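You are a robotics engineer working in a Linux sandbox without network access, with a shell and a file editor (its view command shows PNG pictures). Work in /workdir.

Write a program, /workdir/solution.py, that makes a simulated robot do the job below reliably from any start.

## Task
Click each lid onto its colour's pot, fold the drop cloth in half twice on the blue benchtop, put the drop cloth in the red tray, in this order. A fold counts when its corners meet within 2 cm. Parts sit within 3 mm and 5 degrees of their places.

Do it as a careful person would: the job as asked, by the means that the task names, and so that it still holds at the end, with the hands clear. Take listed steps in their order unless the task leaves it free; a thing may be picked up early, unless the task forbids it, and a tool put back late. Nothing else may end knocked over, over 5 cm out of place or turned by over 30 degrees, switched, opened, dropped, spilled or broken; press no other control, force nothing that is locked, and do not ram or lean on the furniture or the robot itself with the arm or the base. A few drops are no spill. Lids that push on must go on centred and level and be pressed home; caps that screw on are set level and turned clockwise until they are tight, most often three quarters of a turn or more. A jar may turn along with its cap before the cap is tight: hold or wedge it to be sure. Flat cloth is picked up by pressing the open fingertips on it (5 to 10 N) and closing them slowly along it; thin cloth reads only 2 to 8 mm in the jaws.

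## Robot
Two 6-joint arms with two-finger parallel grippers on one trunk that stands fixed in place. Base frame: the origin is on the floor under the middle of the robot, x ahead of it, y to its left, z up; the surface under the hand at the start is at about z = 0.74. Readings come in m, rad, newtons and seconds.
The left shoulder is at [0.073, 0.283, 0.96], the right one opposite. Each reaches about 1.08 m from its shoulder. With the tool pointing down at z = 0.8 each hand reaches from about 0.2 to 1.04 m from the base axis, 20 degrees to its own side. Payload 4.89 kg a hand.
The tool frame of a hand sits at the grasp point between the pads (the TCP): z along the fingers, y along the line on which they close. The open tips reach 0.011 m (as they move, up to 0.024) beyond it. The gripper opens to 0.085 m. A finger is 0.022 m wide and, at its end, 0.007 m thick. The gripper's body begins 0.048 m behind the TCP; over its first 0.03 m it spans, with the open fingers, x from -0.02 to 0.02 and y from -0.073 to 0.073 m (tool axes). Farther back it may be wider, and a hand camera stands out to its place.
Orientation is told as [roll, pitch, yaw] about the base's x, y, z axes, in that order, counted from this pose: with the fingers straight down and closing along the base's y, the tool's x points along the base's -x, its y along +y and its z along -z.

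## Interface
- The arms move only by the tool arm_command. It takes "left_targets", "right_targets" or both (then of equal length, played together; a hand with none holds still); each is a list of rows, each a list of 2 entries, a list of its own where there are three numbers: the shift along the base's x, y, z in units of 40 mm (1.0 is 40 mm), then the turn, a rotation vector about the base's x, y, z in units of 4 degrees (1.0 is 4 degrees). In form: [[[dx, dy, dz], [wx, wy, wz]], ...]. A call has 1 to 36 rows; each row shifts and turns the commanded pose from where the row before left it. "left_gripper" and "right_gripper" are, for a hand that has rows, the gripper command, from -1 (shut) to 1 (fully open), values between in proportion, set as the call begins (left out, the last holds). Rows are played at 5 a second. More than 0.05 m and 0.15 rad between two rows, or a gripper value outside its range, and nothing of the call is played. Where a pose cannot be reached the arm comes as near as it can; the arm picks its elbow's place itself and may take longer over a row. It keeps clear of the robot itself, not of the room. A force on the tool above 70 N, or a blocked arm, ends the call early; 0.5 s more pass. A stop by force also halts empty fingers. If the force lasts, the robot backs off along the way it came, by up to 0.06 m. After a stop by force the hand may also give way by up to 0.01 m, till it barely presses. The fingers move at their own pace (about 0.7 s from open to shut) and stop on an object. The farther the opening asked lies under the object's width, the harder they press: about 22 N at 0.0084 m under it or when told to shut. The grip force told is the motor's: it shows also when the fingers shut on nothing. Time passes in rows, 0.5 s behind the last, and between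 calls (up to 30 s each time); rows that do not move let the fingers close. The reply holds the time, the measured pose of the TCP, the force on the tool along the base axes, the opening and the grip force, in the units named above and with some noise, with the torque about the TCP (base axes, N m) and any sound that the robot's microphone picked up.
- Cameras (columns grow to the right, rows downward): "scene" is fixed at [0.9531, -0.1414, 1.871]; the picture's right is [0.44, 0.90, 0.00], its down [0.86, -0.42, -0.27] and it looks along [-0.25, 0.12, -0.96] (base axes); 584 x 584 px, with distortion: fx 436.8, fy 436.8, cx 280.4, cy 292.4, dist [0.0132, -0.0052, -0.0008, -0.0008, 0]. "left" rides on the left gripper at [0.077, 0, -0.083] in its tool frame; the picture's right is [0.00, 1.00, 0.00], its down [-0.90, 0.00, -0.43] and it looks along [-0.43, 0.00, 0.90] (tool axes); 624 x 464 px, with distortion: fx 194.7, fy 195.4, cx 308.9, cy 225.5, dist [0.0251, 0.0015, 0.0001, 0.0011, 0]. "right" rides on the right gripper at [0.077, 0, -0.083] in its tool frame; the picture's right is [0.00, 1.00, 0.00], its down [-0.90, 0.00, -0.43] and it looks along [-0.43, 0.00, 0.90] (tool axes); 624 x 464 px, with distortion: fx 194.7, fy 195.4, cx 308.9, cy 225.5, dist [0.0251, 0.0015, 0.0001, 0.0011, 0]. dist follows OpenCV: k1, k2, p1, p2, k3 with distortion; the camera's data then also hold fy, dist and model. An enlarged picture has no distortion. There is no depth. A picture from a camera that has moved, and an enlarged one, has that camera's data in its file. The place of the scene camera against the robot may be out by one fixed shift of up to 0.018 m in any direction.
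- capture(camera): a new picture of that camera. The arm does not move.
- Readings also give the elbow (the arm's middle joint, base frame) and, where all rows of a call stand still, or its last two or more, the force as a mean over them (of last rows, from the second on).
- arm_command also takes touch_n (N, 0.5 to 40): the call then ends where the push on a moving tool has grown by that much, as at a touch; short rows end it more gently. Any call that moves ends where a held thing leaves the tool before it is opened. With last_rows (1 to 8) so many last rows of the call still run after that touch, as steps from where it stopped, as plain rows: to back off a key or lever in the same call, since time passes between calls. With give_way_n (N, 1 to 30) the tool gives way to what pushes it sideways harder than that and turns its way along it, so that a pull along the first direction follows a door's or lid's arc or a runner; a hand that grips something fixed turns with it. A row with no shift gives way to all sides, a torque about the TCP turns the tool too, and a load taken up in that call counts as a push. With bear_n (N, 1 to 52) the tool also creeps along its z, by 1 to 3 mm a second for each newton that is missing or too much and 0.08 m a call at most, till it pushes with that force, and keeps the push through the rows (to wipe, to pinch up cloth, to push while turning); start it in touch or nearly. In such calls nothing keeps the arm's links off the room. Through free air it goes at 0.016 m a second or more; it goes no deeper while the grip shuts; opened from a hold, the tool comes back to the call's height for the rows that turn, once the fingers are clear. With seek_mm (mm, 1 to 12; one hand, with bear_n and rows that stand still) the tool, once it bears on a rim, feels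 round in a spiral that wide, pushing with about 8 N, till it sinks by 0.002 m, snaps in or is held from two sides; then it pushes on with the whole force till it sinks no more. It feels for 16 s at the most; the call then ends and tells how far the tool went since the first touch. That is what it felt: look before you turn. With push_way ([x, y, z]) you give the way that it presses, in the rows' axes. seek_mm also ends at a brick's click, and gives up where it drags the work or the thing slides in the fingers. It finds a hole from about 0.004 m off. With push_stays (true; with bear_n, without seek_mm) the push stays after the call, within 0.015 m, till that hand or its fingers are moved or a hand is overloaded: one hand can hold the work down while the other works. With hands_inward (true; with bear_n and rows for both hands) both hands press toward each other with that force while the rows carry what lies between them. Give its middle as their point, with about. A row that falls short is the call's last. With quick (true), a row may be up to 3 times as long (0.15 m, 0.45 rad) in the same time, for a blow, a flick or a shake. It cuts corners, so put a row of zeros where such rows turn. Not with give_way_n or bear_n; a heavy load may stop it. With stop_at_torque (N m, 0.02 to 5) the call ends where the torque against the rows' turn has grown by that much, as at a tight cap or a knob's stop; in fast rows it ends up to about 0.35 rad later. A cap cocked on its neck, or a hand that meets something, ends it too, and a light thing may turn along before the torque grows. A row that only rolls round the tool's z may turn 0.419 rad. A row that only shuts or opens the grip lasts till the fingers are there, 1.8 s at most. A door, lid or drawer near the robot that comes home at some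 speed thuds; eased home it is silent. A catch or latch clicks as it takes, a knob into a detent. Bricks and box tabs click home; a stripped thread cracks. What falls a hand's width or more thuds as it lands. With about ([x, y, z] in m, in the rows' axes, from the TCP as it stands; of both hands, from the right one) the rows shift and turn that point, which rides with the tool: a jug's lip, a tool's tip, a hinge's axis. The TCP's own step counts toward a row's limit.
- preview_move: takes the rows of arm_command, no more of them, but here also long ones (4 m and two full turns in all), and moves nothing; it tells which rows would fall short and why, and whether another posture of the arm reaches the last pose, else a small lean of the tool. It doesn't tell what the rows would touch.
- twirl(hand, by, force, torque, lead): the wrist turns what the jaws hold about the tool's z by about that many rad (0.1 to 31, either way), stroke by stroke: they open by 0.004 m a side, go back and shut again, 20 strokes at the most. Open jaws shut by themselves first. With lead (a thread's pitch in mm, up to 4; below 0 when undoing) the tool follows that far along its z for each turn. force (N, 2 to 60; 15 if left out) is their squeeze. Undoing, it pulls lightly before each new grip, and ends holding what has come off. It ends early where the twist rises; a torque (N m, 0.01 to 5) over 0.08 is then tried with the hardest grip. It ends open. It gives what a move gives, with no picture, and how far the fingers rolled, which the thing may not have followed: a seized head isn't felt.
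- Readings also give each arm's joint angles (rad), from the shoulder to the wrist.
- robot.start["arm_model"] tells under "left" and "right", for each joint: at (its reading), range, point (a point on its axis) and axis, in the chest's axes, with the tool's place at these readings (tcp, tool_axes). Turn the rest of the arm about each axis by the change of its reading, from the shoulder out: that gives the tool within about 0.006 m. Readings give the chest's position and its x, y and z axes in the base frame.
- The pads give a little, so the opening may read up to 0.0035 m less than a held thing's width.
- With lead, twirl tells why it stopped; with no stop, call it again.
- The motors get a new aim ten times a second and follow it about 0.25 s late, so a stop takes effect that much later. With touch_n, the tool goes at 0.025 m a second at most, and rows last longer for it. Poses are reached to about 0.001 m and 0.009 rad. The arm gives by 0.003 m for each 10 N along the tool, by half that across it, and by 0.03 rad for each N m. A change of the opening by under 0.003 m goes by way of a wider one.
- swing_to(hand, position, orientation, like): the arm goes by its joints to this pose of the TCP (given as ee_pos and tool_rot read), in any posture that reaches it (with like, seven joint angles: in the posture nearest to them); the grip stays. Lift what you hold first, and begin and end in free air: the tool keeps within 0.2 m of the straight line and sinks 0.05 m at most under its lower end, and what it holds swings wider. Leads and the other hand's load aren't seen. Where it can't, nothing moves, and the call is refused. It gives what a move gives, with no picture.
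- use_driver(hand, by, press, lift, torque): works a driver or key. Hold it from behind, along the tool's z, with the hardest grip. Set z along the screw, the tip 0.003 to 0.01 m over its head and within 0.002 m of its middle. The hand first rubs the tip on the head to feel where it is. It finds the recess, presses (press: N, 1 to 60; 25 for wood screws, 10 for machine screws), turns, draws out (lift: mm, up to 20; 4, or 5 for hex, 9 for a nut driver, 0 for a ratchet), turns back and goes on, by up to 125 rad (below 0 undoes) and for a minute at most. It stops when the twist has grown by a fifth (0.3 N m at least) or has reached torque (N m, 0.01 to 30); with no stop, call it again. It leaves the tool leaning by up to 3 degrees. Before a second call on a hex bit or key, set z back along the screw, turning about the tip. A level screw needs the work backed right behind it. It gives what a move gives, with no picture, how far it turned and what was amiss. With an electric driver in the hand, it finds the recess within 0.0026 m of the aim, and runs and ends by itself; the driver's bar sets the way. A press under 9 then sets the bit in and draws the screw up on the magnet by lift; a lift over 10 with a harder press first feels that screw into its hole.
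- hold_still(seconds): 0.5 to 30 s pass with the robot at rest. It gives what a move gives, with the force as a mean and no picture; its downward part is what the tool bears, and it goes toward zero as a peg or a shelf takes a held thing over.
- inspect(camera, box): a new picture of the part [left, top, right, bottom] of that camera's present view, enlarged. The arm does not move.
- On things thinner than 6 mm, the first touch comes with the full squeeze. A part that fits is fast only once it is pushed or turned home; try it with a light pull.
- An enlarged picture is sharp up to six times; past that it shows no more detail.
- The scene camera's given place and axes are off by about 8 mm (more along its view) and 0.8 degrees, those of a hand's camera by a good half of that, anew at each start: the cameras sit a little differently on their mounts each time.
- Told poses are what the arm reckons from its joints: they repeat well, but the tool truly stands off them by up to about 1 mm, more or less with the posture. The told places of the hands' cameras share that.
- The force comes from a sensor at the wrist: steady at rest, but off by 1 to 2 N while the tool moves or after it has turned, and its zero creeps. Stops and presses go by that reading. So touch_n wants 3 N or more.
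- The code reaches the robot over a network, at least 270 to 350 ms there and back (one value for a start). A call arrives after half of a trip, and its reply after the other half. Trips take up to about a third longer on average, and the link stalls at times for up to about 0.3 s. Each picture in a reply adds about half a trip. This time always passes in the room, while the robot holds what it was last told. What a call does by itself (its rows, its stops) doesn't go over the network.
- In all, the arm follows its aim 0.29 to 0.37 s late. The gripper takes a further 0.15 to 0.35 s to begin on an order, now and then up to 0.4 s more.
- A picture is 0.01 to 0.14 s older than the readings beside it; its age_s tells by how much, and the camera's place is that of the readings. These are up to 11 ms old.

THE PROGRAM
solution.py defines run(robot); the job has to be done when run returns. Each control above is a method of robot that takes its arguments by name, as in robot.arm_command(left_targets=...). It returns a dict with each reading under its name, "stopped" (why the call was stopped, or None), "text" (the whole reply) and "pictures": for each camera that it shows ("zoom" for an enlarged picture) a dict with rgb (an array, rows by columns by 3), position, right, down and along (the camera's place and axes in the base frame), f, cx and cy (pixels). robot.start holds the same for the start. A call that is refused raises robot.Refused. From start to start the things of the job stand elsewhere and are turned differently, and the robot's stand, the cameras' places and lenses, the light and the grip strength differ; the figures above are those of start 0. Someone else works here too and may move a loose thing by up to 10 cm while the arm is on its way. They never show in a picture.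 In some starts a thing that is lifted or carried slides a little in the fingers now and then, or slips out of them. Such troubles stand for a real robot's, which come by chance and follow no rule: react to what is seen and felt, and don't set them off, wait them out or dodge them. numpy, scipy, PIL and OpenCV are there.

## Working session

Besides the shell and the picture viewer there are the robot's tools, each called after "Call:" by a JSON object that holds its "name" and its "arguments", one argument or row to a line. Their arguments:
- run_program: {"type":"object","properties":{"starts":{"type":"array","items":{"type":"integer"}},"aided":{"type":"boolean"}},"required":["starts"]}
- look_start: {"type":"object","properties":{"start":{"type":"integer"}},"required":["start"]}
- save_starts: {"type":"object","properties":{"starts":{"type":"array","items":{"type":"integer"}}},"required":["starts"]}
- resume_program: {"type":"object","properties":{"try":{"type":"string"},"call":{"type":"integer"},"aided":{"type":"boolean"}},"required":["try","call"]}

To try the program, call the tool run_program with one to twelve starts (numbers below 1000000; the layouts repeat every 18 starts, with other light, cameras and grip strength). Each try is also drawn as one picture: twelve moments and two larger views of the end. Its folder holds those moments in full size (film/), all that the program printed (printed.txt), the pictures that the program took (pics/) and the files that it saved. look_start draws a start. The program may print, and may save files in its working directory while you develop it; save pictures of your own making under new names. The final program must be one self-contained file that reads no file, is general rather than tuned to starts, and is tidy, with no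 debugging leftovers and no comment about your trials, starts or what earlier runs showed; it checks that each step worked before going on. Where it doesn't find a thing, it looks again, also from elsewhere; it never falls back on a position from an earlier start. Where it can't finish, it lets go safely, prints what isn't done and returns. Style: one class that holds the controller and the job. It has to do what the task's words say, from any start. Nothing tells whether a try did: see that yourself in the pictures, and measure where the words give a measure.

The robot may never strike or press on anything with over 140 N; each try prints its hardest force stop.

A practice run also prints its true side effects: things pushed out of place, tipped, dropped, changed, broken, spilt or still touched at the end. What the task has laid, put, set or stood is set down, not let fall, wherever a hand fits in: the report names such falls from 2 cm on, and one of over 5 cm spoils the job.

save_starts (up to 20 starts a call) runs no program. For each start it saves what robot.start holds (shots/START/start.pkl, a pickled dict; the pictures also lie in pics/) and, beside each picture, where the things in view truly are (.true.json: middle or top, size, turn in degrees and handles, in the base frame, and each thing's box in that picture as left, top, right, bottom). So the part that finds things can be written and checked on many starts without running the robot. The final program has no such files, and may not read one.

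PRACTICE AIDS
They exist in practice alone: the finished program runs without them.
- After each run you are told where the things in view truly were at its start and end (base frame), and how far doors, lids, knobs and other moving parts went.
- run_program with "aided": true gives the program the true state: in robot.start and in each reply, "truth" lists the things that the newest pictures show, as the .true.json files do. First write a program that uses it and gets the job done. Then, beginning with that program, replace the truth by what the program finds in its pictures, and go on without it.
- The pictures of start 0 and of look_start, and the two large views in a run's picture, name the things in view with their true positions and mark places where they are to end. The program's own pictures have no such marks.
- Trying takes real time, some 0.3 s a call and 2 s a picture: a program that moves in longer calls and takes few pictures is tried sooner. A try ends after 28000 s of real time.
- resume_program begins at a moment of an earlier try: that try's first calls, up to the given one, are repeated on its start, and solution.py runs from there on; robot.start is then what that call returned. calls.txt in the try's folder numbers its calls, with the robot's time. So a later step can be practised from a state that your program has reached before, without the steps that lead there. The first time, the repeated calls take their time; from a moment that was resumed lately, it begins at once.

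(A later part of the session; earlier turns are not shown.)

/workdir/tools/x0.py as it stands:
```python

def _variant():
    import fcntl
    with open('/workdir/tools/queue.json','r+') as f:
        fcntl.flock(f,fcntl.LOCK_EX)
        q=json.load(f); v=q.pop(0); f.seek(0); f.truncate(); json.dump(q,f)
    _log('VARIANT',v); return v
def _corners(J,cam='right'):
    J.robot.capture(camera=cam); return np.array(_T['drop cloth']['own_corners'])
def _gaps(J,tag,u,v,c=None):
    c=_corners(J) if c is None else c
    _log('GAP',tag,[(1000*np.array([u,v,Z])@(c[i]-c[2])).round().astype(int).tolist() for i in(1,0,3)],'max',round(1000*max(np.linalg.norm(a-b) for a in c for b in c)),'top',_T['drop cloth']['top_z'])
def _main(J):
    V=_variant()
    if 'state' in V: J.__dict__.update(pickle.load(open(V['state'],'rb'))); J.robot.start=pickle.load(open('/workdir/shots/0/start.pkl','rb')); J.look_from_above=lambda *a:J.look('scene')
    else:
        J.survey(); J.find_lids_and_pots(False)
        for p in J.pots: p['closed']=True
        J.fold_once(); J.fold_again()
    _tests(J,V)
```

```bash
cd /workdir && cat src/d_cloth.py; sed -n 100,200p runs/054_start243/log.txt | cut -c1-220
```

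```text
    # ------------------------------------------------------------------ handling cloth

    def holds_cloth(self, *hands):
        return all(self.opening(hand) > 0.001 for hand in hands)

    @staticmethod
    def over(poses, opening, height):
        """The poses at which the lowest edges of the open fingertips stand this high over the bench."""
        short = TIP - np.interp(opening, (0.021, 0.042, 0.051, 0.064, 0.085), (0.0245, 0.0225, 0.021, 0.0182, 0.011))
        return {hand: (level(place, BENCH + height - short + 0.011 * abs(axes[2, 0])), axes)
                for hand, (place, axes) in poses.items()}

    def hover(self, poses, opening):
        if not self.travel(self.over(poses, opening, 0.045), opening):
            raise RuntimeError("the cloth is out of reach")

    def corner_stays(self, hand, index):
        """Whether this corner of the cloth is still where it was seen last."""
        corner, before, after = self.cloth[[index, index - 1, index - 3]]
        seen = self.cloth_corner(self.look(hand), corner, unit(before - corner), unit(after - corner))
        return seen is not None and np.linalg.norm(seen - corner) < 0.012

    def set_on(self, poses, opening, force, height):
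        """Sets the hovering fingertips down. Returns for each hand the options that keep it pressing."""
        self.move(self.shifted(poses, 0), rest=2)
        presses = {hand: {"bear_n": max(1.0, force + self.reply[hand + "_force"][2]), "push_way": [0, 0, -1]}
                   for hand in poses}
        self.move(self.over(poses, opening, height), step=0.01, rest=1)
        for hand, press in presses.items():
            self.move(self.shifted([hand], 0), rest=1, **press)
        return presses

    def pinch(self, poses, opening, force):
        """Presses the open fingertips down astride an edge and shuts them along the bench."""
        for hand, press in self.set_on(poses, opening, force, 0.002).items():
            self.move(self.shifted([hand], 0), opening=0.0005, rest=1, **press)
        self.move({hand: (self.aim[hand][0] + 0.012 * Z, axes) for hand, (_, axes) in poses.items()},
                  opening=0.0, step=0.005, rest=1)
        return self.holds_cloth(*poses)

    def carry(self, *waypoints, step=0.014, rest=1):
        hands = list(waypoints[0])
        if not self.move(*waypoints, step=step, rest=rest) and self.holds_cloth(*hands):
            self.move(waypoints[-1], step=step, rest=rest)
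        if not self.holds_cloth(*hands):
            raise RuntimeError("the cloth slipped out of the fingers")

    def let_go(self, hands, outward, opening=0.053):
        """Opens the fingers while drawing them off the edge, so that it lies down flat, and lifts them."""
        self.move(self.shifted(hands, 0), opening=0.016)
        self.move(self.shifted(hands, outward), opening=opening, step=0.0075)
        self.move(self.shifted(hands, 0.06 * Z), step=0.02)

    def pat(self, hand, corner, along, inward, floor):
        """Presses out the crease that the fingers left beside the open corner."""
        poses = {hand: (corner + 0.04 * along + 0.022 * inward, attitude((heading(along) + 45) % 180 - 135))}
        self.hover(poses, 0.04)
        self.set_on(poses, 0.04, 12, floor + 0.007)
        self.move(self.shifted([hand], 0.05 * Z), opening=0.046, step=0.015)

    def slide(self, hand, place, yaw, shift, twist):
        """Shifts and turns the cloth, with all its layers, under the spread fingertips."""
        poses = {hand: (place, attitude(yaw))}
        self.hover(poses, 0.08)
        press = self.set_on(poses, 0.08, 8, 0.007)[hand]
        start = self.aim[hand][0]
        rows = 2 + int(max(np.linalg.norm(shift) / 0.008, abs(twist) / 3.2))
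        self.play({hand: [(start + part * shift, attitude(yaw + part * twist))
                          for part in np.clip(np.arange(-1, rows + 3) / rows, 0, 1)]}, **press)
        self.move(self.shifted([hand], 0.05 * Z), opening=0.085, step=0.015)
        self.cloth = self.cloth + shift

    # ------------------------------------------------------------------ folding

    def strip_place(self, width):
        """The middle of the folded cloth's open edge: near the bench's front, between tray and pots."""
        front = self.bench[0, 0] + 0.042
        rim = np.concatenate(np.linspace(self.tray, np.roll(self.tray, 1, axis=0), 30))
        right = max(rim[rim[:, 0] < front + 0.19, 1], default=rim[:, 1].max()) + width / 2
        left = min(pot["place"][1] for pot in self.pots) - 0.043 - width / 2
        return level([front, np.clip(left, right + 0.05, right + 0.08)])

    def lower_edge(self, expected, width):
        """The two corners that already lie on the bench, if the edge between them lies straight."""
        left, right = (self.cloth_corner(self.look(hand, WIDE), expected + side * width / 2 * Y, X, -side * Y, span=0.025)
                       for hand, side in SIDE.items())
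        if left is None or right is None or abs(np.linalg.norm(left - right) - width) > 0.012:
            return None
        return left, right

    def fold_once(self, attempt):
        """Lifts the cloth by its near edge, lays the hanging half down and brings the held half back over it."""
        inside, from_side, opening = 0.034, 0.035, 0.042
        u, v, depth, width = self.frame(self.cloth)
        index = {"right": 0, "left": 1}
        grips = {hand: (self.cloth[index[hand]] + (inside - opening / 2) * u - side * from_side * v,
                        attitude(heading(u) - 90 * side)) for hand, side in SIDE.items()}
        self.hover(grips, opening)
        if attempt < 2 and not any(self.corner_stays(hand, index[hand]) for hand in HANDS):
            return
        if not self.pinch(grips, opening, 7 + attempt):
            self.let_go(HANDS, -0.021 * u)
            return
        left, right = (self.aim[hand][0] for hand in HANDS)
        span, hang = np.linalg.norm(left - right) - 0.004, depth - inside

        def both(middle, u, forward, height, lean=0.0):
            v = np.cross(Z, u)
            return {hand: (level(middle, BENCH + height) + forward * u + side * span / 2 * v,
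                           turn(v, -lean) @ attitude(heading(u) - 90 * side)) for hand, side in SIDE.items()}

        start, edge = (left + right) / 2, self.strip_place(width)
        self.carry(both(start, u, 0.02, 0.1), both(start, u, 0.02, hang + 0.02), step=0.025, rest=0)
        for _ in range(3):
            self.carry(*(both(edge, X, *point) for point in ((-0.1, hang + 0.02), (-0.1, hang - 0.04), (0.08, hang - 0.04),
                                                             (0.18, hang - 0.13, 15), (0.14, 0.11, 10))))
            ends = self.lower_edge(edge, width)
            if ends is not None:
                break
            self.carry(both(edge, X, 0.06, hang + 0.02), rest=0)
        else:
            raise RuntimeError("the cloth's lower half would not lie flat")
        edge, u = np.mean(ends, axis=0), np.cross(unit(ends[0] - ends[1]), Z)
        self.carry(*(both(edge, u, inside + 0.001 + forward, height)
                     for forward, height in ((0.048, 0.075), (0.008, 0.04), (0, 0.028))), step=0.012)
        self.let_go(HANDS, -0.018 * u)
        self.cloth = self.cloth - self.cloth.mean(axis=0) + edge + depth / 4 * u

    def fold_again(self, attempt):
        """Carries the strip's left end over to its right end, rolling the hand so that the end falls outward."""
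        inside, from_corner, opening, roll = 0.04, 0.06, 0.049, 36
        u, v, depth, _ = self.frame(self.cloth)
        place = self.cloth[1] + from_corner * u - (inside - opening / 2) * v

        def rolled(degrees):
            return turn(u, degrees) @ attitude(heading(u))

        hand = self.hand_for((place + 0.05 * Z, rolled(-3.5)))
        goal = self.cloth[0] + from_corner * u + 0.02 * v + 0.09 * Z
        lacking = self.first_in_reach(hand, lambda shift: (goal + shift * Y, rolled(roll)), np.arange(0, 0.28, 0.03))
        if lacking:
            self.slide(hand, self.cloth[1] + depth / 2 * u - 0.12 * v, heading(u), (lacking + 0.01) * Y, 0)
            return
        grip = {hand: (place, rolled(-3.5))}
        self.hover(grip, opening)
        if attempt < 3 and not self.corner_stays(hand, 1):
            return
        if not self.pinch(grip, opening, 8 + 2 * attempt):
            self.let_go([hand], 0.021 * v)
            return
        start = level(self.aim[hand][0])

        def lifted(*points):
            return ({hand: (start - inward * v + height * Z, rolled(0))} for inward, height in points)

        self.carry(*lifted((0.02, 0.055), (0.07, 0.085)))
        if not self.is_bare(hand, start - 0.038 * u - 0.005 * v):
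            self.carry(*lifted((0.02, 0.05), (0, 0.025)))
            self.let_go([hand], 0.021 * v)
            return
        self.cloth = self.cloth + 0.015 * v                 # the shutting fingers draw the strip along
        way = self.cloth[0] - self.cloth[1] + 0.072 * v
        self.carry(*({hand: (start + way * (0.25 * (1 - np.cos(np.pi * t)) + 0.5 * t)
                             + Z * (0.012 + 0.012 * t + 0.42 * np.linalg.norm(way) * np.sin(np.pi * t)),
                             rolled(np.interp(t, (0.3, 0.8), (0, roll))))} for t in np.linspace(0.36, 1, 17)), step=0.025)
        self.let_go([hand], 0.008 * Z - 0.034 * v, 0.04)
        self.pat(hand, self.cloth[0], u, v, 0.0)
        self.cloth = self.cloth + way / 4

    def is_bare(self, hand, spot):
        """Whether no layer of cloth stayed behind on this spot of the bench."""
        return self.surfaces(self.look(hand), self.grid(level(spot), 0.01, 0.01, 0.001))["bench"].mean() > 0.7

    # ------------------------------------------------------------------ into the tray

    def follow_tray(self, picture):
        """Takes the tray's place from a picture, if all of the tray shows in it."""
        seen = self.find_tray(picture)
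        if seen is not None:
            self.tray = seen
        return seen is not None

    def open_end(self):
        """The folded cloth's open end, which points right or to the robot: its middle and the way in from it."""
        middles = (self.cloth + np.roll(self.cloth, 1, axis=0)) / 2
        ends = max(middles[::2], middles[1::2], key=lambda pair: np.linalg.norm(pair[1] - pair[0]))
        near, far = sorted(ends, key=lambda end: end @ (X + Y))
        return near, unit(far - near)

    def slide_over_edge(self, overhang):
        """Turns the folded cloth's open end to the robot and lets it stand out over the bench's front."""
        end, inward = self.open_end()
        y = np.clip(self.cloth[:, 1].mean() + 0.02 * inward[1], -0.16, 0.0)
        for _ in range(4):
            middle, goal = end + 0.09 * inward, level([self.bench[0, 0] - overhang + 0.09, y])
            hand = self.hand_for((middle + 0.06 * Z, attitude(heading(inward) - 90)))
            self.slide(hand, middle, heading(inward) - 90, goal - middle, -heading(inward))
            picture = self.look_by_hand(hand, [self.bench[0, 0] + 0.04, y], 0.3, -90)
            self.find_front(picture, y)
            seen = self.find_cloth(picture)
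            self.cloth = self.search(self.find_cloth, "the cloth", hand, None) if seen is None else seen
            end, inward = self.open_end()
            if abs(self.bench[0, 0] - overhang - end[0]) < 0.004 and abs(heading(inward)) < 4:
                return
        raise RuntimeError("the folded cloth would not slide to the bench's edge")

    def scoop(self, hand, edge):
        """Lifts what stands out over the bench's edge with the lower finger and shuts the upper one on it."""
        opening = 0.06

        def pose(lean, back, rise):
            axes = turn(Y, -lean) @ attitude(-90)
            return edge - back * X + rise * Z + axes @ [0, opening / 2, 0.005], axes

        lean = self.first_in_reach(hand, lambda lean: pose(lean, 0.075, -0.022), range(65, 40, -5))
        self.travel({hand: pose(lean, 0.055, -0.022)}, opening)
        self.move({hand: pose(lean, 0.004, -0.022)}, step=0.01, rest=1)
        self.move({hand: pose(lean, 0.004, -0.003)}, step=0.005)
        self.move(self.shifted([hand], 0), opening=0.0, rest=5)

    def lay_in_tray(self, hand, hang, off_middle):
        """Sets the hanging cloth's lower end down at the tray's far end and draws the rest out flat toward the robot."""
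        def over_tray(forward, height, least_lean):
            """The hand leans back about as it did at the bench's edge, which keeps the layers flush."""
            way, across, depth, width = self.frame(self.tray)
            u = way if depth > width else across
            v, askew = np.cross(Z, u), forward / hang           # held off its middle, the cloth hangs askew
            place = (self.tray.mean(axis=0) + off_middle * (1 - askew) * v
                     + (FOLDED_LENGTH / 2 - hang + forward) * u + height * Z)

            def pose(lean):
                return place, turn(Z, heading(u) - 8 * askew) @ turn(Y, -lean) @ attitude(-90)

            return {hand: pose(self.first_in_reach(hand, pose, range(least_lean, 66, 10)))}

        self.carry(over_tray(hang, hang + 0.07, 30))
        if not self.follow_tray(self.look(hand)):
            self.follow_tray(self.look("scene"))
        self.carry(*(over_tray(*point) for point in ((hang + 0.015, hang + 0.07, 52), (hang + 0.015, hang + 0.02, 52),
                                                     (hang - 0.03, hang - 0.02, 52), (0.03, 0.075, 52),
                                                     (0.011, 0.042, 45), (0.001, 0.032, 45))))
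        self.let_go([hand], 0.008 * Z - 0.02 * unit(level(self.aim[hand][1][:, 1], 0)), 0.036)

    def put_in_tray(self, attempt):
        """Lifts the folded cloth by its open end and lays it down lengthwise in the tray."""
        hand, overhang, from_corner = "right", 0.02, 0.05
        self.slide_over_edge(overhang)
        self.park("left")
        self.scoop(hand, level([self.bench[0, 0], self.cloth[1, 1] - from_corner]))
        if self.opening(hand) < (FOUR_LAYERS if attempt < 2 else 0.001):
            self.move(self.shifted([hand], 0), opening=0.03)
            self.move(self.shifted([hand], -0.06 * X), step=0.01)
            return
        (start, axes), hang = self.aim[hand], FOLDED_LENGTH - overhang - 0.005
        self.carry({hand: (start + 0.02 * X + 0.045 * Z, turn(Y, 14) @ axes)},
                   {hand: (start + 0.08 * X + (hang + 0.05) * Z, turn(Y, -30) @ attitude(-90))})
        self.lay_in_tray(hand, hang, FOLDED_BREADTH / 2 - from_corner)
        self.cloth = self.search(self.find_cloth, "the cloth", hand, self.tray)
        end, inward = self.open_end()
        self.pat(hand, end + FOLDED_BREADTH / 2 * np.cross(Z, inward), np.cross(inward, Z), inward, TRAY_FLOOR)

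    def cloth_steps_done(self):
        """Tells by the cloth's outline how many of its three steps are done. Corners that miss enlarge it."""
        def find_both(picture):
            self.follow_tray(picture)
            return self.find_cloth(picture)

        hand = self.hand_for((level([self.bench[0, 0] + 0.1, self.cloth[:, 1].mean()]) + 0.06 * Z, attitude()))
        sizes = np.repeat(np.divide(CLOTH_SIZE, [(1, 1), (2, 1), (2, 2)]), 2, axis=1)
        for guess in (self.cloth, None):
            self.cloth = self.search(find_both, "the cloth", hand, guess)
            sides = np.sort(np.linalg.norm(self.cloth - np.roll(self.cloth, 1, axis=0), axis=1))
            misfits = np.abs(sides - sizes).max(axis=1)
            if misfits.min() < 0.025:
                break
        else:
            raise RuntimeError("the cloth's corners do not meet")
        folds = int(np.argmin(misfits))
        if outside(self.tray, self.cloth.mean(axis=0)) > 0.05:
            return folds
        if folds < 2 or max(outside(self.tray, corner) for corner in self.cloth) > 0.005:
            raise RuntimeError("the cloth lies over the tray's rim")
        return folds + 1

90 397.8  l n8 [0.8526, 0.2603, 0.8976] F[0.8, -0.3, 0.1] g0 op 0.0260 
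=> lay_flat None 
91 402.2  l n17 [0.418, 0.5495, 1.0246] F[-0.6, 0.3, 1.2] g0 op 0.0260 
92 403.6  l n2 [0.4204, 0.5502, 1.0245] F[-0.7, 0.8, 1.6] g0 op 0.0260 
93 inspect scene 
=> likeliest [0.86, 0.244, 0.758] 
95 409.6  l n17 [0.8696, 0.2705, 0.8539] F[-1.4, 1.4, 3.7] g24 op 0.0000 
96 inspect left 
98 414.0  l n13 [0.8877, 0.2444, 0.8535] F[-0.8, -0.5, 2.4] g24 op 0.0000 
99 inspect left 
101 418.4  l n13 [0.8698, 0.2189, 0.8537] F[0.0, -1.5, 0.0] g24 op 0.0000 
102 inspect left 
TRUE pink [0.866, 0.244, 0.752] 180
=> likeliest [0.866, 0.244, 0.758] 
=> fit_lid [[0.8664, 0.2435, 0.7575], [0.5479, 0.1513, 0.8227]] 
104 423.7  l n13 [0.8664, 0.2436, 0.817] F[0.1, 0.0, 1.9] g24 op 0.0000 
105 427.9 {'touch_n': 4} l n16 [0.8661, 0.2438, 0.7722] F[0.2, -0.1, -0.6] g24 op 0.0000 
106 429.5  l n3 [0.8661, 0.2438, 0.7741] F[-0.1, 0.2, -0.3] g0 op 0.0188 
107 431.7  l n6 [0.866, 0.2438, 0.8337] F[-0.3, 0.1, -1.4] g0 op 0.0188 
108 434.1  l n7 [0.7499, 0.1809, 1.0551] F[-0.5, 0.1, -1.1] g0 op 0.0188 
109 439.2  l n21 [0.7544, 0.204, 1.0308] F[2.5, -0.1, 0.8] g0 op 0.0188 r n21 [0.7357, 0.0977, 1.0305] F[5.2, -5.2, -6.3] g0 op 0.0536 
110 441.2  r n5 [0.7428, 0.137, 1.03] F[5.0, -5.8, -6.7] g0 op 0.0536 
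111 443.6 {'touch_n': 8} r n7 [0.7473, 0.1651, 1.0306] F[0.6, 0.2, 0.3] g0 op 0.0536 
112 445.2  r n1 [0.7474, 0.1648, 1.0305] F[0.9, -0.3, 0.2] g27 op 0.0396 
113 447.0  l n1 [0.754, 0.2048, 1.0311] F[2.5, 0.7, -0.5] g24 op 0.0000 
114 449.0  l n5 [0.7681, 0.2827, 1.0307] F[2.7, 0.1, 0.3] g24 op 0.0000 
115 453.2  l n16 [0.42, 0.5508, 1.025] F[0.3, -0.2, -0.3] g24 op 0.0000 
116 457.1  r n25 [0.7459, 0.178, 1.0539] F[-5.6, 5.3, 6.3] g27 op 0.0396 right hand out of reach, approached as far as the arm can: row 15 (row 15: joint 3 at its end (1 is at the shoulder); short by 0.003 m and 0.105 ra
117 460.3 {'touch_n': 4} r n11 [0.7454, 0.1777, 1.0246] F[-0.1, 0.2, 0.3] g27 op 0.0396 
118 461.8  r n1 [0.7454, 0.1777, 1.0246] F[0.4, 0.0, 0.1] g0 op 0.0536 heard: thud 
=> turn_over True 
119 467.4  r n23 [0.4195, -0.5501, 1.024] F[-0.5, 1.2, 0.7] g0 op 0.0536 
120 inspect scene 
=> likeliest [0.756, 0.182, 0.758] 
122 472.7  l n16 [0.7657, 0.2082, 0.8541] F[-1.1, 1.5, 2.0] g24 op 0.0000 
123 inspect left 
125 477.3  l n13 [0.784, 0.1828, 0.8541] F[-0.2, -0.6, -0.4] g24 op 0.0000 
126 inspect left 
128 481.8  l n13 [0.7659, 0.1563, 0.8541] F[0.3, -1.5, -3.1] g24 op 0.0000 
129 inspect left 
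TRUE pink [0.761, 0.184, 0.755] 29
=> likeliest [0.758, 0.184, 0.758] 
=> fit_lid [[0.7592, 0.184, 0.757], [0.5827, 0.1926, 0.7895]] 
131 487.1  l n13 [0.7593, 0.1843, 0.8166] F[0.0, -0.2, -0.7] g24 op 0.0000 
132 490.5 {'touch_n': 4} l n16 [0.7595, 0.1843, 0.7871] F[0.0, 0.6, 0.4] g20 op 0.0000 stopped in row 13 (left hand): the force on the tool changed by as much as was asked; the commanded pose now lies on the row's line, 
133 492.1  l n3 [0.7595, 0.1843, 0.8376] F[-0.4, 0.1, -0.3] g24 op 0.0000 
=> turn_over False 
END 05:08:04
```

```bash
cd /workdir && cat tools/dev.py tools/x0.py tools/x6.py tools/x7.py; cat runs/054_start243/printed.txt | tail; grep -n "20 \|arm_command" runs/054_start243/calls.txt | tail -5 | cut -c1-300
```

```text
# ---------------- development wrapper: logs calls and truth, never feeds the truth to the job
import time, pickle, traceback, os, json
_F=open('log.txt','w'); _T={}; K={}
def _log(*a): print(*a,file=_F,flush=True)
def _s(x):
    if isinstance(x,dict):
        if 'rgb' in x: return '<pic>'
        return {k:_s(v) for k,v in x.items() if k!='hue'}
    if isinstance(x,np.ndarray): return np.round(x[...,:2] if x.ndim==2 else x,4).tolist()
    if isinstance(x,(list,tuple)): return [_s(v) for v in x]
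    if isinstance(x,(float,np.floating)): return round(float(x),4)
    if isinstance(x,np.bool_): return bool(x)
    return x
class _Robot:
    def __init__(s,r): s.r=r; s.start=r.start; s.Refused=r.Refused; s.n=0; s.job=None
    def __getattr__(s,name):
        def call(**k):
            s.n+=1; r=getattr(s.r,name)(**k)
            if name in('capture','inspect'):
                fresh={t['name']:t for t in r.get('truth') or []}; _T.update(fresh)
                extra=''
                if 'drop cloth' in fresh and s.job.pots and all(p['closed'] for p in s.job.pots):
                    c=np.array(fresh['drop cloth']['own_corners']); extra='CLOTH %s top %s'%((1000*(c-[0,0,.74])).round().astype(int).tolist(),fresh['drop cloth']['top_z'])
                _log(s.n,name,k['camera'],extra)
            elif name=='preview_move':
                if 'fall short' in r['text'] or s.n<12: _log(s.n,'preview',r['text'][:110])
            else:
                H=[h for h in HANDS if h+'_targets' in k]
                ex=[l[:150] for l in r['text'].split('\n') if not l.startswith(('left_','right_','chest','clock','left joints','right joints'))]
                _log(s.n,r['clock'],{a:_s(b) for a,b in k.items() if not a.endswith(('targets','gripper','push_way'))} or '',*['%s n%d %s F%s g%.0f op %.4f'%(h[0],len(k[h+'_targets']),r[h+'_ee_pos'],r[h+'_force'],r[h+'_finger_force'],r[h+'_opening']) for h in H],*ex,r['stopped'] if r['stopped'] and not any('stopped' in l for l in ex) else '')
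            return r
        return call
def _wrap(name):
    f=getattr(Job,name,None)
    if f is None: return
    def g(self,*a,**k):
        out=f(self,*a,**k); note=''
        if name=='disc_near' and out is not None:
            if a[3]>0: C=[np.array(t['centre']) for n,t in _T.items() if n.endswith('lid')]
            elif 'paint pot set' in _T: t=_T['paint pot set']; C=[t['centre']+turn(Z,t['yaw']+90)@[dx,dy,0] for dx in(-.03,.03) for dy in(-.09,-.03,.03,.09)]
            else: C=[]
            if C: note='ERR %s'%np.round(1000*min(((out-c)[:2] for c in C),key=np.linalg.norm),1).tolist()
        if name=='find_front' and 'blue benchtop' in _T: note='ERR %.1f'%(1000*(self.bench[0,0]+.35-_T['blue benchtop']['top'][0]))
        if name=='fit_mounts': pickle.dump(self.mount_error,open('mount.pkl','wb'))
        if name in('close_pots','fold_once','fold_again','survey'): pickle.dump({k:getattr(self,k) for k in self.__dict__ if k not in('robot','reply','aim')},open(name+'.pkl','wb')); note='call %d %s'%(self.robot.n,time.strftime('%H:%M:%S'))
        _log('=>',name,len(out) if name=='find_lids_and_pots' else _s(out),note); return out
    setattr(Job,name,g)
for _n in 'fit_mounts survey find_bench find_cloth find_tray find_lids_and_pots disc_near free_yaw close_pot close_pots fold_once fold_again put_in_tray strip_place pinch find_front scoop is_bare lower_edge corner_stays cloth_steps_done pat'.split(): _wrap(_n)
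def run(robot):
    R=_Robot(robot); J=R.job=Job(R); _log('START',time.strftime('%H:%M:%S'))
    try: _main(J)
    except Exception: _log(traceback.format_exc()); print('crashed')
    _log('END',time.strftime('%H:%M:%S'))
def _main(J): J.run()

def _variant():
    import fcntl
    with open('/workdir/tools/queue.json','r+') as f:
        q=json.load(f); v=q.pop(0); f.seek(0); f.truncate(); json.dump(q,f)
    _log('VARIANT',v); return v
def _corners(J,cam='right'):
    J.robot.capture(camera=cam); return np.array(_T['drop cloth']['own_corners'])
def _gaps(J,tag,u,v,c=None):
    c=_corners(J) if c is None else c
    _log('GAP',tag,[(1000*np.array([u,v,Z])@(c[i]-c[2])).round().astype(int).tolist() for i in(1,0,3)],'max',round(1000*max(np.linalg.norm(a-b) for a in c for b in c)),'top',_T['drop cloth']['top_z'])
def _main(J):
    V=_variant()
    if 'state' in V: J.__dict__.update(pickle.load(open(V['state'],'rb'))); J.robot.start=pickle.load(open('/workdir/shots/0/start.pkl','rb')); J.look_from_above=lambda *a:J.look('scene')
    else:
        J.survey(); J.find_lids_and_pots(False)
        for p in J.pots: p['closed']=True
        J.fold_once(); J.fold_again()
    _tests(J,V)

def _load(J):
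    K.update(_variant()); J.__dict__.update(pickle.load(open('/workdir/runs/%s/drop.pkl'%K['run'],'rb')))
    J.robot.start=dict(J.robot.start,pictures={'scene':J.robot.capture(camera='scene')['pictures']['scene']})
def _main(J):
    _load(J)
    if K.get('prev'):
        for hand,side in SIDE.items():
            for yaw in (0,90,-90):
                for p in ([.6,0,.95],[.7,.1,1.0]):
                    r=J.robot.preview_move(**{hand+'_targets':[J.row(J.aim[hand],(np.array(p),turn(X,-90*side)@attitude(yaw)))]}); _log('PREV',hand,yaw,p,r['text'][:260])
    strays=[t for n,t in _T.items() if n.endswith('lid') and t.get('tilt',0)>5]; out=[]
    for t in strays:
        c=np.array(t['centre'])+[.004,-.004,0]
        J.park('left'); pics=[J.look_from_above(c+[.03,.03,0],.2)]
        pics+=[J.look_by_hand('left',c,.19,yaw) for yaw in(-70,0,70)]
        out.append((t,[{k:v for k,v in p.items() if k!='rgb'} for p in pics]))
    pickle.dump(out,open('views.pkl','wb'))

REF=dict(red=(200,40,35),orange=(235,115,25),yellow=(235,195,40),green=(55,140,55),blue=(40,70,160),purple=(100,45,130),pink=(230,120,160),black=(40,40,40))
for _n in 'likeliest fit_lid lay_flat turn_over free_spot'.split(): _wrap(_n)
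def _retrieve(J,n):
    h=J.hue(np.log(np.array(REF[n])/BENCH_COLOUR)); pot=min(J.pots,key=lambda p:np.linalg.norm(p['hue']-h)); name=n+' pot lid'
    def fit(*a):
        t=_T[name]; _log('TRUE',n,t['centre'],t.get('tilt',0)); return Job.fit_lid(J,*a)
    J.fit_lid=fit
    J.travel({'left':(level(_T[name]['centre'],.86)-.03*X,attitude(0,12))})
    J.retrieve(pot,[{'place':np.array(t['centre'])} for m,t in _T.items() if m.endswith('lid') and m!=name])
    print(n,_T[name]['centre'],_T[name].get('tilt',0))
def _main(J):
    _load(J)
    for n in K['lids']: _retrieve(J,n)
green [0.744, 0.177, 0.746] 0
pink [0.761, 0.184, 0.755] 29
236:236 477.3 s arm_command
239:239 481.8 s arm_command
242:242 487.1 s arm_command
243:243 490.5 s arm_command
244:244 492.1 s arm_command
```

```bash
cd /workdir && ls -d runs/04[7-9]* runs/05*; for d in runs/04[89]* runs/05[0-3]*; do echo "== $d"; head -3 $d/log.txt | cut -c1-150; done; grep -h "op 0.0[12]" runs/05[0-2]*/log.txt | cut -c1-170 | head -50
```

```text
runs/047_start235
runs/047_start242
runs/047_start243
runs/047_start246
runs/047_start247
runs/047_start251
runs/048_start235
runs/049_start242
runs/050_start243
runs/051_start246
runs/052_start247
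runs/053_start243
runs/054_start243
== runs/048_start235
START 04:31:37
VARIANT {'run': '047_start235', 'prev': True}
1 capture scene 
== runs/049_start242
START 04:36:08
VARIANT {'run': '047_start242', 'prev': False}
1 capture scene 
== runs/050_start243
START 04:41:39
VARIANT {'run': '047_start243', 'prev': False}
1 capture scene 
== runs/051_start246
START 04:46:56
VARIANT {'run': '047_start246', 'prev': False}
1 capture scene 
== runs/052_start247
START 04:51:56
VARIANT {'run': '047_start247', 'prev': False}
1 capture scene 
== runs/053_start243
START 04:55:13
VARIANT {'run': '047_start243', 'lids': ['green', 'blue']}
1 capture scene 
```

```bash
cd /workdir && grep -l "thud" runs/0[0-4]*/log.txt | grep -v "04[5-9]" | head -30; echo; grep -h "thud\|left the\|leaves" runs/0[0-3]*/log.txt runs/040*/log.txt | cut -c1-230 | head -40
```

```text
lift 11.8 ('left', [0.9284, 0.0981, 0.7692], [0.6, 0.1, -0.3], 0.0, 26.1) ('right', [0.934, -0.2764, 0.7685], [0.5, -0.2, 0.0], 0.002, 38.2) ['stopped in row 4 (left hand): the held thing left the tool; the commanded pose is now t
lift 24.5 ('left', [0.9322, 0.1101, 0.7783], [2.0, 1.5, -1.9], 0.0016, 21.9) ('right', [0.9425, -0.2716, 0.7766], [0.7, 3.3, -1.3], 0.0, 15.9) ['stopped in row 4 (right hand): the held thing left the tool; the commanded pose is no
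lift 49.9 ('left', [0.8959, 0.1025, 0.7741], [1.0, 2.3, -2.1], 0.0021, 21.8) ('right', [0.8964, -0.2773, 0.7719], [0.9, 3.1, -1.5], 0.0, 15.4) ['stopped in row 4 (right hand): the held thing left the tool; the commanded pose is no
close 126.6 ('left', [0.8493, 0.0537, 0.7677], [-0.8, 0.8, 3.3], 0.002, 37.6) ('right', [0.8995, -0.3011, 0.7675], [2.4, 1.0, 5.2], 0.0, 30.6) ['stopped in row 2 (right hand): the held thing left the tool; the commanded pose is no
lift 25.0 ('left', [0.9349, 0.0973, 0.7704], [0.3, -1.9, -1.1], 0.0029, 30.5) ('right', [0.9585, -0.2569, 0.7722], [1.4, -1.0, 0.1], 0.0, 24.6) ['stopped in row 4 (right hand): the held thing left the tool; the commanded pose is n
None 26.3 ('left', [0.8683, 0.1013, 0.8572], [3.1, 1.2, -1.9], 0.0021, 22.2) ('right', [0.8725, -0.2801, 0.8567], [0.7, 6.0, -1.5], 0.0, 17.5) ['stopped in row 3 (right hand): the held thing left the tool; the commanded pose is no
lift 20.8 ('right', [0.9584, -0.2086, 0.7696], [1.8, -0.5, 0.5], 0.0, 29.3) ['stopped in row 4 (right hand): the held thing left the tool; the commanded pose is now the measured one']
None 39.5 ('left', [0.7708, -0.0212, 0.8903], [-0.1, 2.9, 2.2], 0.0017, 24.4) ('right', [0.8134, -0.3947, 0.8904], [-0.9, -0.7, -1.2], 0.0, 20.5) ['stopped in row 7 (right hand): the held thing left the tool; the commanded pose is
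lift 10.7 ('left', [0.9149, -0.0133, 0.7753], [-0.6, -1.7, 0.0], 0.0019, 41.4) ('right', [0.9414, -0.3689, 0.7725], [2.8, 1.9, -3.2], 0.0, 33.1) ['stopped in row 4 (right hand): the held thing left the tool; the commanded pose is 
lift 19.9 ('right', [0.9305, -0.2707, 0.7723], [-0.9, -1.1, 0.7], 0.0, 24.5) ['stopped in row 4 (right hand): the held thing left the tool; the commanded pose is now the measured one']
lift 10.7 ('left', [0.6462, 0.0942, 0.7704], [-0.1, 2.0, 1.2], 0.0, 21.1) ('right', [0.6521, -0.2767, 0.7691], [1.0, -0.1, -1.7], 0.0, 21.3) ['stopped in row 4 (left hand): the held thing left the tool; the commanded pose is now t
more 123.7 ('right', [0.7056, -0.3162, 0.7667], [-0.1, 0.2, 1.1], 0.0203, 0.1) ['stopped in row 3 (right hand): the held thing left the tool; the commanded pose is now the measured one']
None 127.6 ('right', [0.6918, -0.415, 0.7926], [-0.2, 1.0, -1.7], 0.0061, 40.8) ['stopped in row 4 (right hand): the held thing left the tool; the commanded pose is now the measured one']
more 91.6 ('right', [0.724, -0.2769, 0.7673], [-0.1, -0.6, 1.3], 0.0201, 0.1) ['stopped in row 3 (right hand): the held thing left the tool; the commanded pose is now the measured one']
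194 382.7 {'bear_n': 17.8} r n3 [0.8162, -0.1257, 0.7674] F[0.5, -0.8, 1.7] op 0.0188 stopped in row 3 (right hand): the held thing left the tool; the commanded pose is now the measured one 
223 449.5 {'bear_n': 17.9} r n3 [0.7004, -0.1877, 0.7671] F[0.0, -0.1, 1.0] op 0.0196 stopped in row 3 (right hand): the held thing left the tool; the commanded pose is now the measured one 
105 202.3  r n5 [0.7253, -0.0696, 0.7766] F[0.8, 6.6, -1.3] op 0.0705 stopped in row 4 (right hand): the held thing left the tool; the commanded pose is now the measured one 
126 247.6  r n5 [0.7408, -0.0699, 0.7737] F[0.2, 6.4, -1.2] op 0.0699 stopped in row 4 (right hand): the held thing left the tool; the commanded pose is now the measured one 
94 188.1  r n5 [0.7371, -0.1587, 0.7781] F[-1.7, 0.4, 2.5] op 0.0696 stopped in row 4 (right hand): the held thing left the tool; the commanded pose is now the measured one 
95 187.7  r n5 [0.737, -0.1679, 0.7726] F[-1.4, -0.9, -0.4] op 0.0704 stopped in row 4 (right hand): the held thing left the tool; the commanded pose is now the measured one 
128 256.4  r n5 [0.7406, -0.1669, 0.7784] F[-1.0, -0.8, -0.5] op 0.0700 stopped in row 4 (right hand): the held thing left the tool; the commanded pose is now the measured one 
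79 148.6 {'bear_n': 11.3} r n3 [0.7057, -0.216, 0.7656] F[-0.9, 1.3, 2.8] op 0.0281 stopped in row 3 (right hand): the held thing left the tool; the commanded pose is now the measured one 
147 286.5  r n5 [0.6234, -0.1953, 0.7674] F[0.4, -0.5, 0.4] op 0.0853 stopped in row 3 (right hand): the held thing left the tool; the commanded pose is now the measured one 
95 185.7 {'bear_n': 10.6} r n3 [0.7036, -0.2061, 0.7665] F[-0.5, 0.8, 1.6] op 0.0282 stopped in row 3 (right hand): the held thing left the tool; the commanded pose is now the measured one 
139 274.0  r n5 [0.6307, -0.1861, 0.7678] F[0.9, -0.5, -0.1] op 0.0752 stopped in row 3 (right hand): the held thing left the tool; the commanded pose is now the measured one 
134 263.1  r n5 [0.6235, -0.2425, 0.7691] F[-0.6, 0.1, 0.1] op 0.0740 stopped in row 3 (right hand): the held thing left the tool; the commanded pose is now the measured one 
101 203.0 {'bear_n': 15.0} r n3 [0.71, -0.2021, 0.766] F[-0.5, 1.0, 1.1] op 0.0281 stopped in row 3 (right hand): the held thing left the tool; the commanded pose is now the measured one 
117 241.7  r n5 [0.7387, -0.0723, 0.7666] F[-0.8, -0.7, -0.1] op 0.0737 stopped in row 3 (right hand): the held thing left the tool; the commanded pose is now the measured one 
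156 320.8  r n5 [0.6095, -0.1843, 0.7676] F[-0.1, 0.5, 1.2] op 0.0751 stopped in row 3 (right hand): the held thing left the tool; the commanded pose is now the measured one 
97 194.8  r n5 [0.7764, -0.092, 0.7766] F[1.6, -5.1, 1.3] op 0.0703 stopped in row 4 (right hand): the held thing left the tool; the commanded pose is now the measured one 
120 240.8 {'bear_n': 15.6} r n4 [0.7688, -0.239, 0.7663] F[-0.5, 0.8, 1.8] op 0.0281 stopped in row 4 (right hand): the held thing left the tool; the commanded pose is now the measured one 
136 257.4  r n5 [0.6201, -0.2625, 0.7693] F[0.5, -0.1, 0.5] op 0.0751 stopped in row 3 (right hand): the held thing left the tool; the commanded pose is now the measured one 
91 177.5  r n5 [0.7134, -0.0712, 0.7763] F[1.0, 6.5, -1.0] op 0.0733 stopped in row 4 (right hand): the held thing left the tool; the commanded pose is now the measured one 
112 221.7  r n5 [0.7518, -0.069, 0.7716] F[1.0, 6.8, -1.5] op 0.0728 stopped in row 3 (right hand): the held thing left the tool; the commanded pose is now the measured one 
114 232.1  r n5 [0.7287, -0.1588, 0.7778] F[-2.1, 0.8, 2.2] op 0.0696 stopped in row 4 (right hand): the held thing left the tool; the commanded pose is now the measured one 
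135 278.6  r n5 [0.74, -0.1595, 0.7757] F[-2.7, 0.5, 2.2] op 0.0696 stopped in row 4 (right hand): the held thing left the tool; the commanded pose is now the measured one 
114 229.5  r n5 [0.7398, -0.0713, 0.7712] F[-0.7, -1.0, 0.3] op 0.0699 stopped in row 3 (right hand): the held thing left the tool; the commanded pose is now the measured one 
96 192.4  r n5 [0.7769, -0.0963, 0.7786] F[1.4, -5.9, 1.2] op 0.0733 stopped in row 4 (right hand): the held thing left the tool; the commanded pose is now the measured one 
81 154.5 {'bear_n': 9.9} r n2 [0.7191, -0.3292, 0.7675] F[0.5, -0.1, 3.5] op 0.0065 stopped in row 1 (right hand): the held thing left the tool; the commanded pose is now the measured one 
81 159.8  r n4 [0.6413, -0.1254, 0.7672] F[0.3, -6.4, 1.5] op 0.0801 stopped in row 3 (right hand): the held thing left the tool; the commanded pose is now the measured one 
```

```bash
cd /workdir && grep -h -B2 -A1 "left the tool" runs/03[4-9]*/log.txt runs/040*/log.txt | cut -c1-200 | head -60; echo; grep -n "op 0.01[5-9]" runs/053*/log.txt | cut -c1-200 | head -20; ls -d runs/0[34]*| sed 's/_start.*//' | uniq -c
```

```text
93 163.1 {'touch_n': 8} l n8 [0.6275, 0.1367, 0.7662] F[0.8, -0.3, -0.3] g0 op 0.0544 
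94 164.7  l n1 [0.6275, 0.1367, 0.7663] F[0.4, -0.7, -0.5] g43 op 0.0399 
95 167.0  l n15 [0.7325, 0.1988, 0.8131] F[0.4, -1.2, 0.9] g0 op 0.0245 stopped in row 8 (left hand): the held thing left the tool; the commanded pose is now the measured one 
96 168.8  l n1 [0.732, 0.1993, 0.8121] F[-0.3, 0.3, -0.1] g0 op 0.0496 

23:17 234.1  l n3 [0.7751, 0.1419, 0.7679] F[0.9, -0.4, 0.0] g0 op 0.0188 
24:18 236.3  l n6 [0.775, 0.1417, 0.8176] F[0.5, 0.3, -1.3] g0 op 0.0188 
25:19 242.4  l n20 [0.6991, 0.1453, 0.9] F[3.6, 0.1, 0.1] g0 op 0.0188 r n20 [0.6991, 0.0564, 0.9059] F[7.3, -5.9, -6.8] g23 op 0.0000 the right forearm leant on something, up to 111 N 
26:20 244.7  l n2 [0.7004, 0.1442, 0.8996] F[2.2, 0.0, 0.8] g0 op 0.0188 r n2 [0.7003, 0.0554, 0.9071] F[7.1, -5.3, -6.8] g24 op 0.0000 the right forearm leant on something, up to 158 N 
      1 runs/030
      6 runs/031
      6 runs/032
      1 runs/033
      1 runs/034
      1 runs/035
      1 runs/036
      1 runs/037
      6 runs/038
      6 runs/039
      6 runs/040
     12 runs/041
      1 runs/042
      1 runs/043
      1 runs/044
      1 runs/045
      1 runs/046
      6 runs/047
      1 runs/048
      1 runs/049
```

View /workdir/runs/054_start243/film.png

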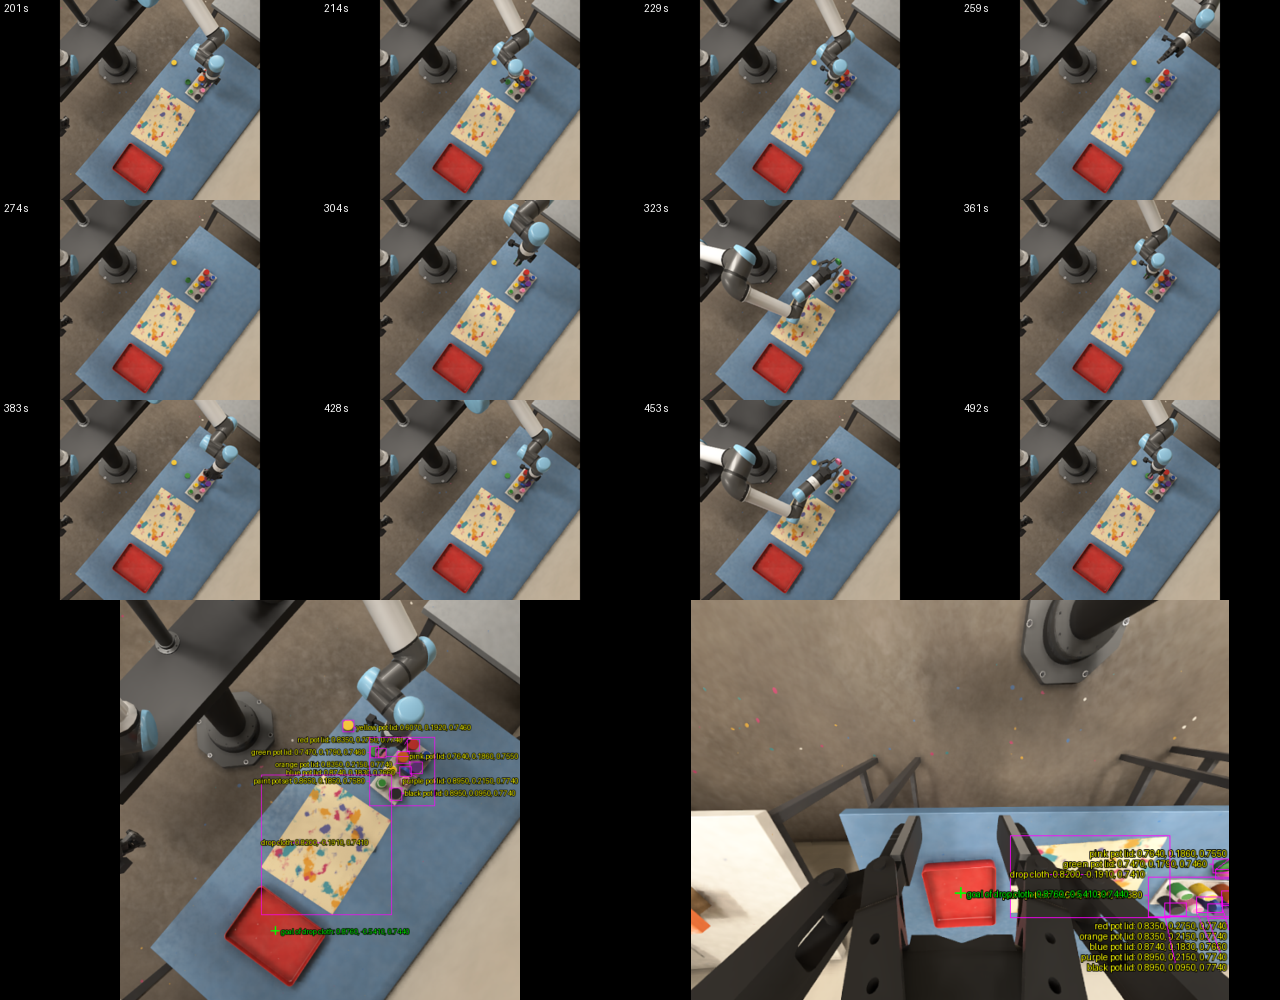

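```bash
cd /workdir && cat tools/st.py; ./mk >/dev/null; time ./py tools/st.py 2>&1 | cut -c1-220; grep -n "stopped\|out of reach" runs/054_start243/log.txt | grep reach | cut -c100-600 | head -1
```

```text
import sys,glob,pickle,time,numpy as np,cv2
G={}; exec(''.join(open(p).read() for p in sorted(glob.glob('/workdir/src/[a-z]_*.py'))),G); globals().update(G)
REF=dict(red=(200,40,35),orange=(235,115,25),yellow=(235,195,40),green=(55,140,55),blue=(40,70,160),purple=(100,45,130),pink=(230,120,160),black=(40,40,40))
tiles=[]
for d in sorted(glob.glob('/workdir/runs/*/views.pkl')):
    s=d.split('start')[1].split('/')[0]
    J=Job.__new__(Job); J.__dict__.update(pickle.load(open(f'/workdir/runs/047_start{s}/drop.pkl','rb')))
    for t,pics in pickle.load(open(d,'rb')):
        n=t['name'].split()[0]; c=np.array(t['centre']); h=J.hue(np.log(np.array(REF[n])/BENCH_COLOUR))
        pot=min(J.pots,key=lambda p:np.linalg.norm(p['hue']-h)); t0=time.time()
        r=J.likeliest(pics[:1],pot,c+[.03,.03,0],.2); f=J.fit_lid(pics[1:],pot,c)
        print(s,n,'tilt',t['tilt'],'rough',np.round(1000*(r-c)),'fit',None if f is None else (np.round(1000*(f[0]-c),1).tolist(),round(np.degrees(np.arccos(f[1][2]))),round(heading(f[1]))),'%.1fs'%(time.time()-t0))
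        row=[]
        for p in pics[1:]:
            im=(np.exp(p['tone'])*BENCH_COLOUR).clip(0,255).astype(np.uint8); sg=J.signs_of(p,pot)
            im[sg<0]=im[sg<0]//2+60; im[sg==0]//=3
            if f is not None:
                w=np.cross(Z,f[1]); o=J.silhouette(p,f[0],turn(unit(w),np.degrees(np.arccos(f[1][2]))),LID_HEIGHT); cv2.polylines(im,[o.round().astype(np.int32)],True,(0,255,255),1)
            x,y=[int(a) for a in J.project(p,c)]; row.append(cv2.getRectSubPix(im,(130,130),(x,y)))
        tiles.append(np.hstack(row))
while len(tiles)%4: tiles.append(0*tiles[0])
cv2.imwrite('/tmp/m.png',np.vstack([np.hstack(tiles[i:i+4]) for i in range(0,len(tiles),4)])[...,::-1])
235 orange tilt 117 rough [ 4. -2. -8.] fit ([2.1, 0.1, -0.8], 63, -164) 0.9s
235 purple tilt 90 rough [ 4.  4. -8.] fit ([2.4, 3.7, -1.3], 83, 114) 0.8s
235 pink tilt 120 rough [ 6. -0. -8.] fit ([2.4, 2.1, -0.7], 62, -46) 0.9s
242 red tilt 180 rough [ 4.  0. 12.] fit ([1.4, 0.9, 0.2], 1, -91) 0.9s
242 yellow tilt 180 rough [ 4. -0. 12.] fit ([-0.9, 0.7, 3.9], 11, -13) 0.8s
242 green tilt 180 rough [6. 4. 6.] fit ([0.4, 1.4, 9.3], 37, -20) 0.9s
243 green tilt 180 rough [-4. -4. 12.] fit ([-0.2, -1.2, 0.0], 0, 25) 0.9s
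243 blue tilt 90 rough [-4. 10. -8.] fit ([0.7, -2.2, 0.2], 88, 79) 0.9s
243 pink tilt 180 rough [-6.  0.  6.] fit ([0.2, -0.7, 7.9], 38, 12) 0.7s
246 green tilt 180 rough [-2. -2. 12.] fit ([0.3, -0.0, 0.0], 0, -107) 0.8s
246 blue tilt 170 rough [-2.  0.  9.] fit ([0.2, 0.2, 4.0], 22, -22) 0.8s
246 pink tilt 51 rough [ 0.  6. -7.] fit ([-2.4, 0.4, -0.8], 53, 51) 0.8s
247 blue tilt 180 rough [ 2. -6. 12.] fit ([0.8, -0.9, 0.0], 0, -108) 0.8s
247 purple tilt 180 rough [ 2. -4. 12.] fit ([1.7, -1.1, 0.0], 0, 164) 0.9s
247 black tilt 180 rough [ 4. -6. 12.] fit ([2.0, -1.1, 0.0], 0, -144) 0.8s
, approached as far as the arm can: row 15 (row 15: joint 3 at its end (1 is at the shoulder); short by 0.003 m and 0.105 rad) 
real	0m16.621s
user	0m15.784s
sys	0m0.940s
```

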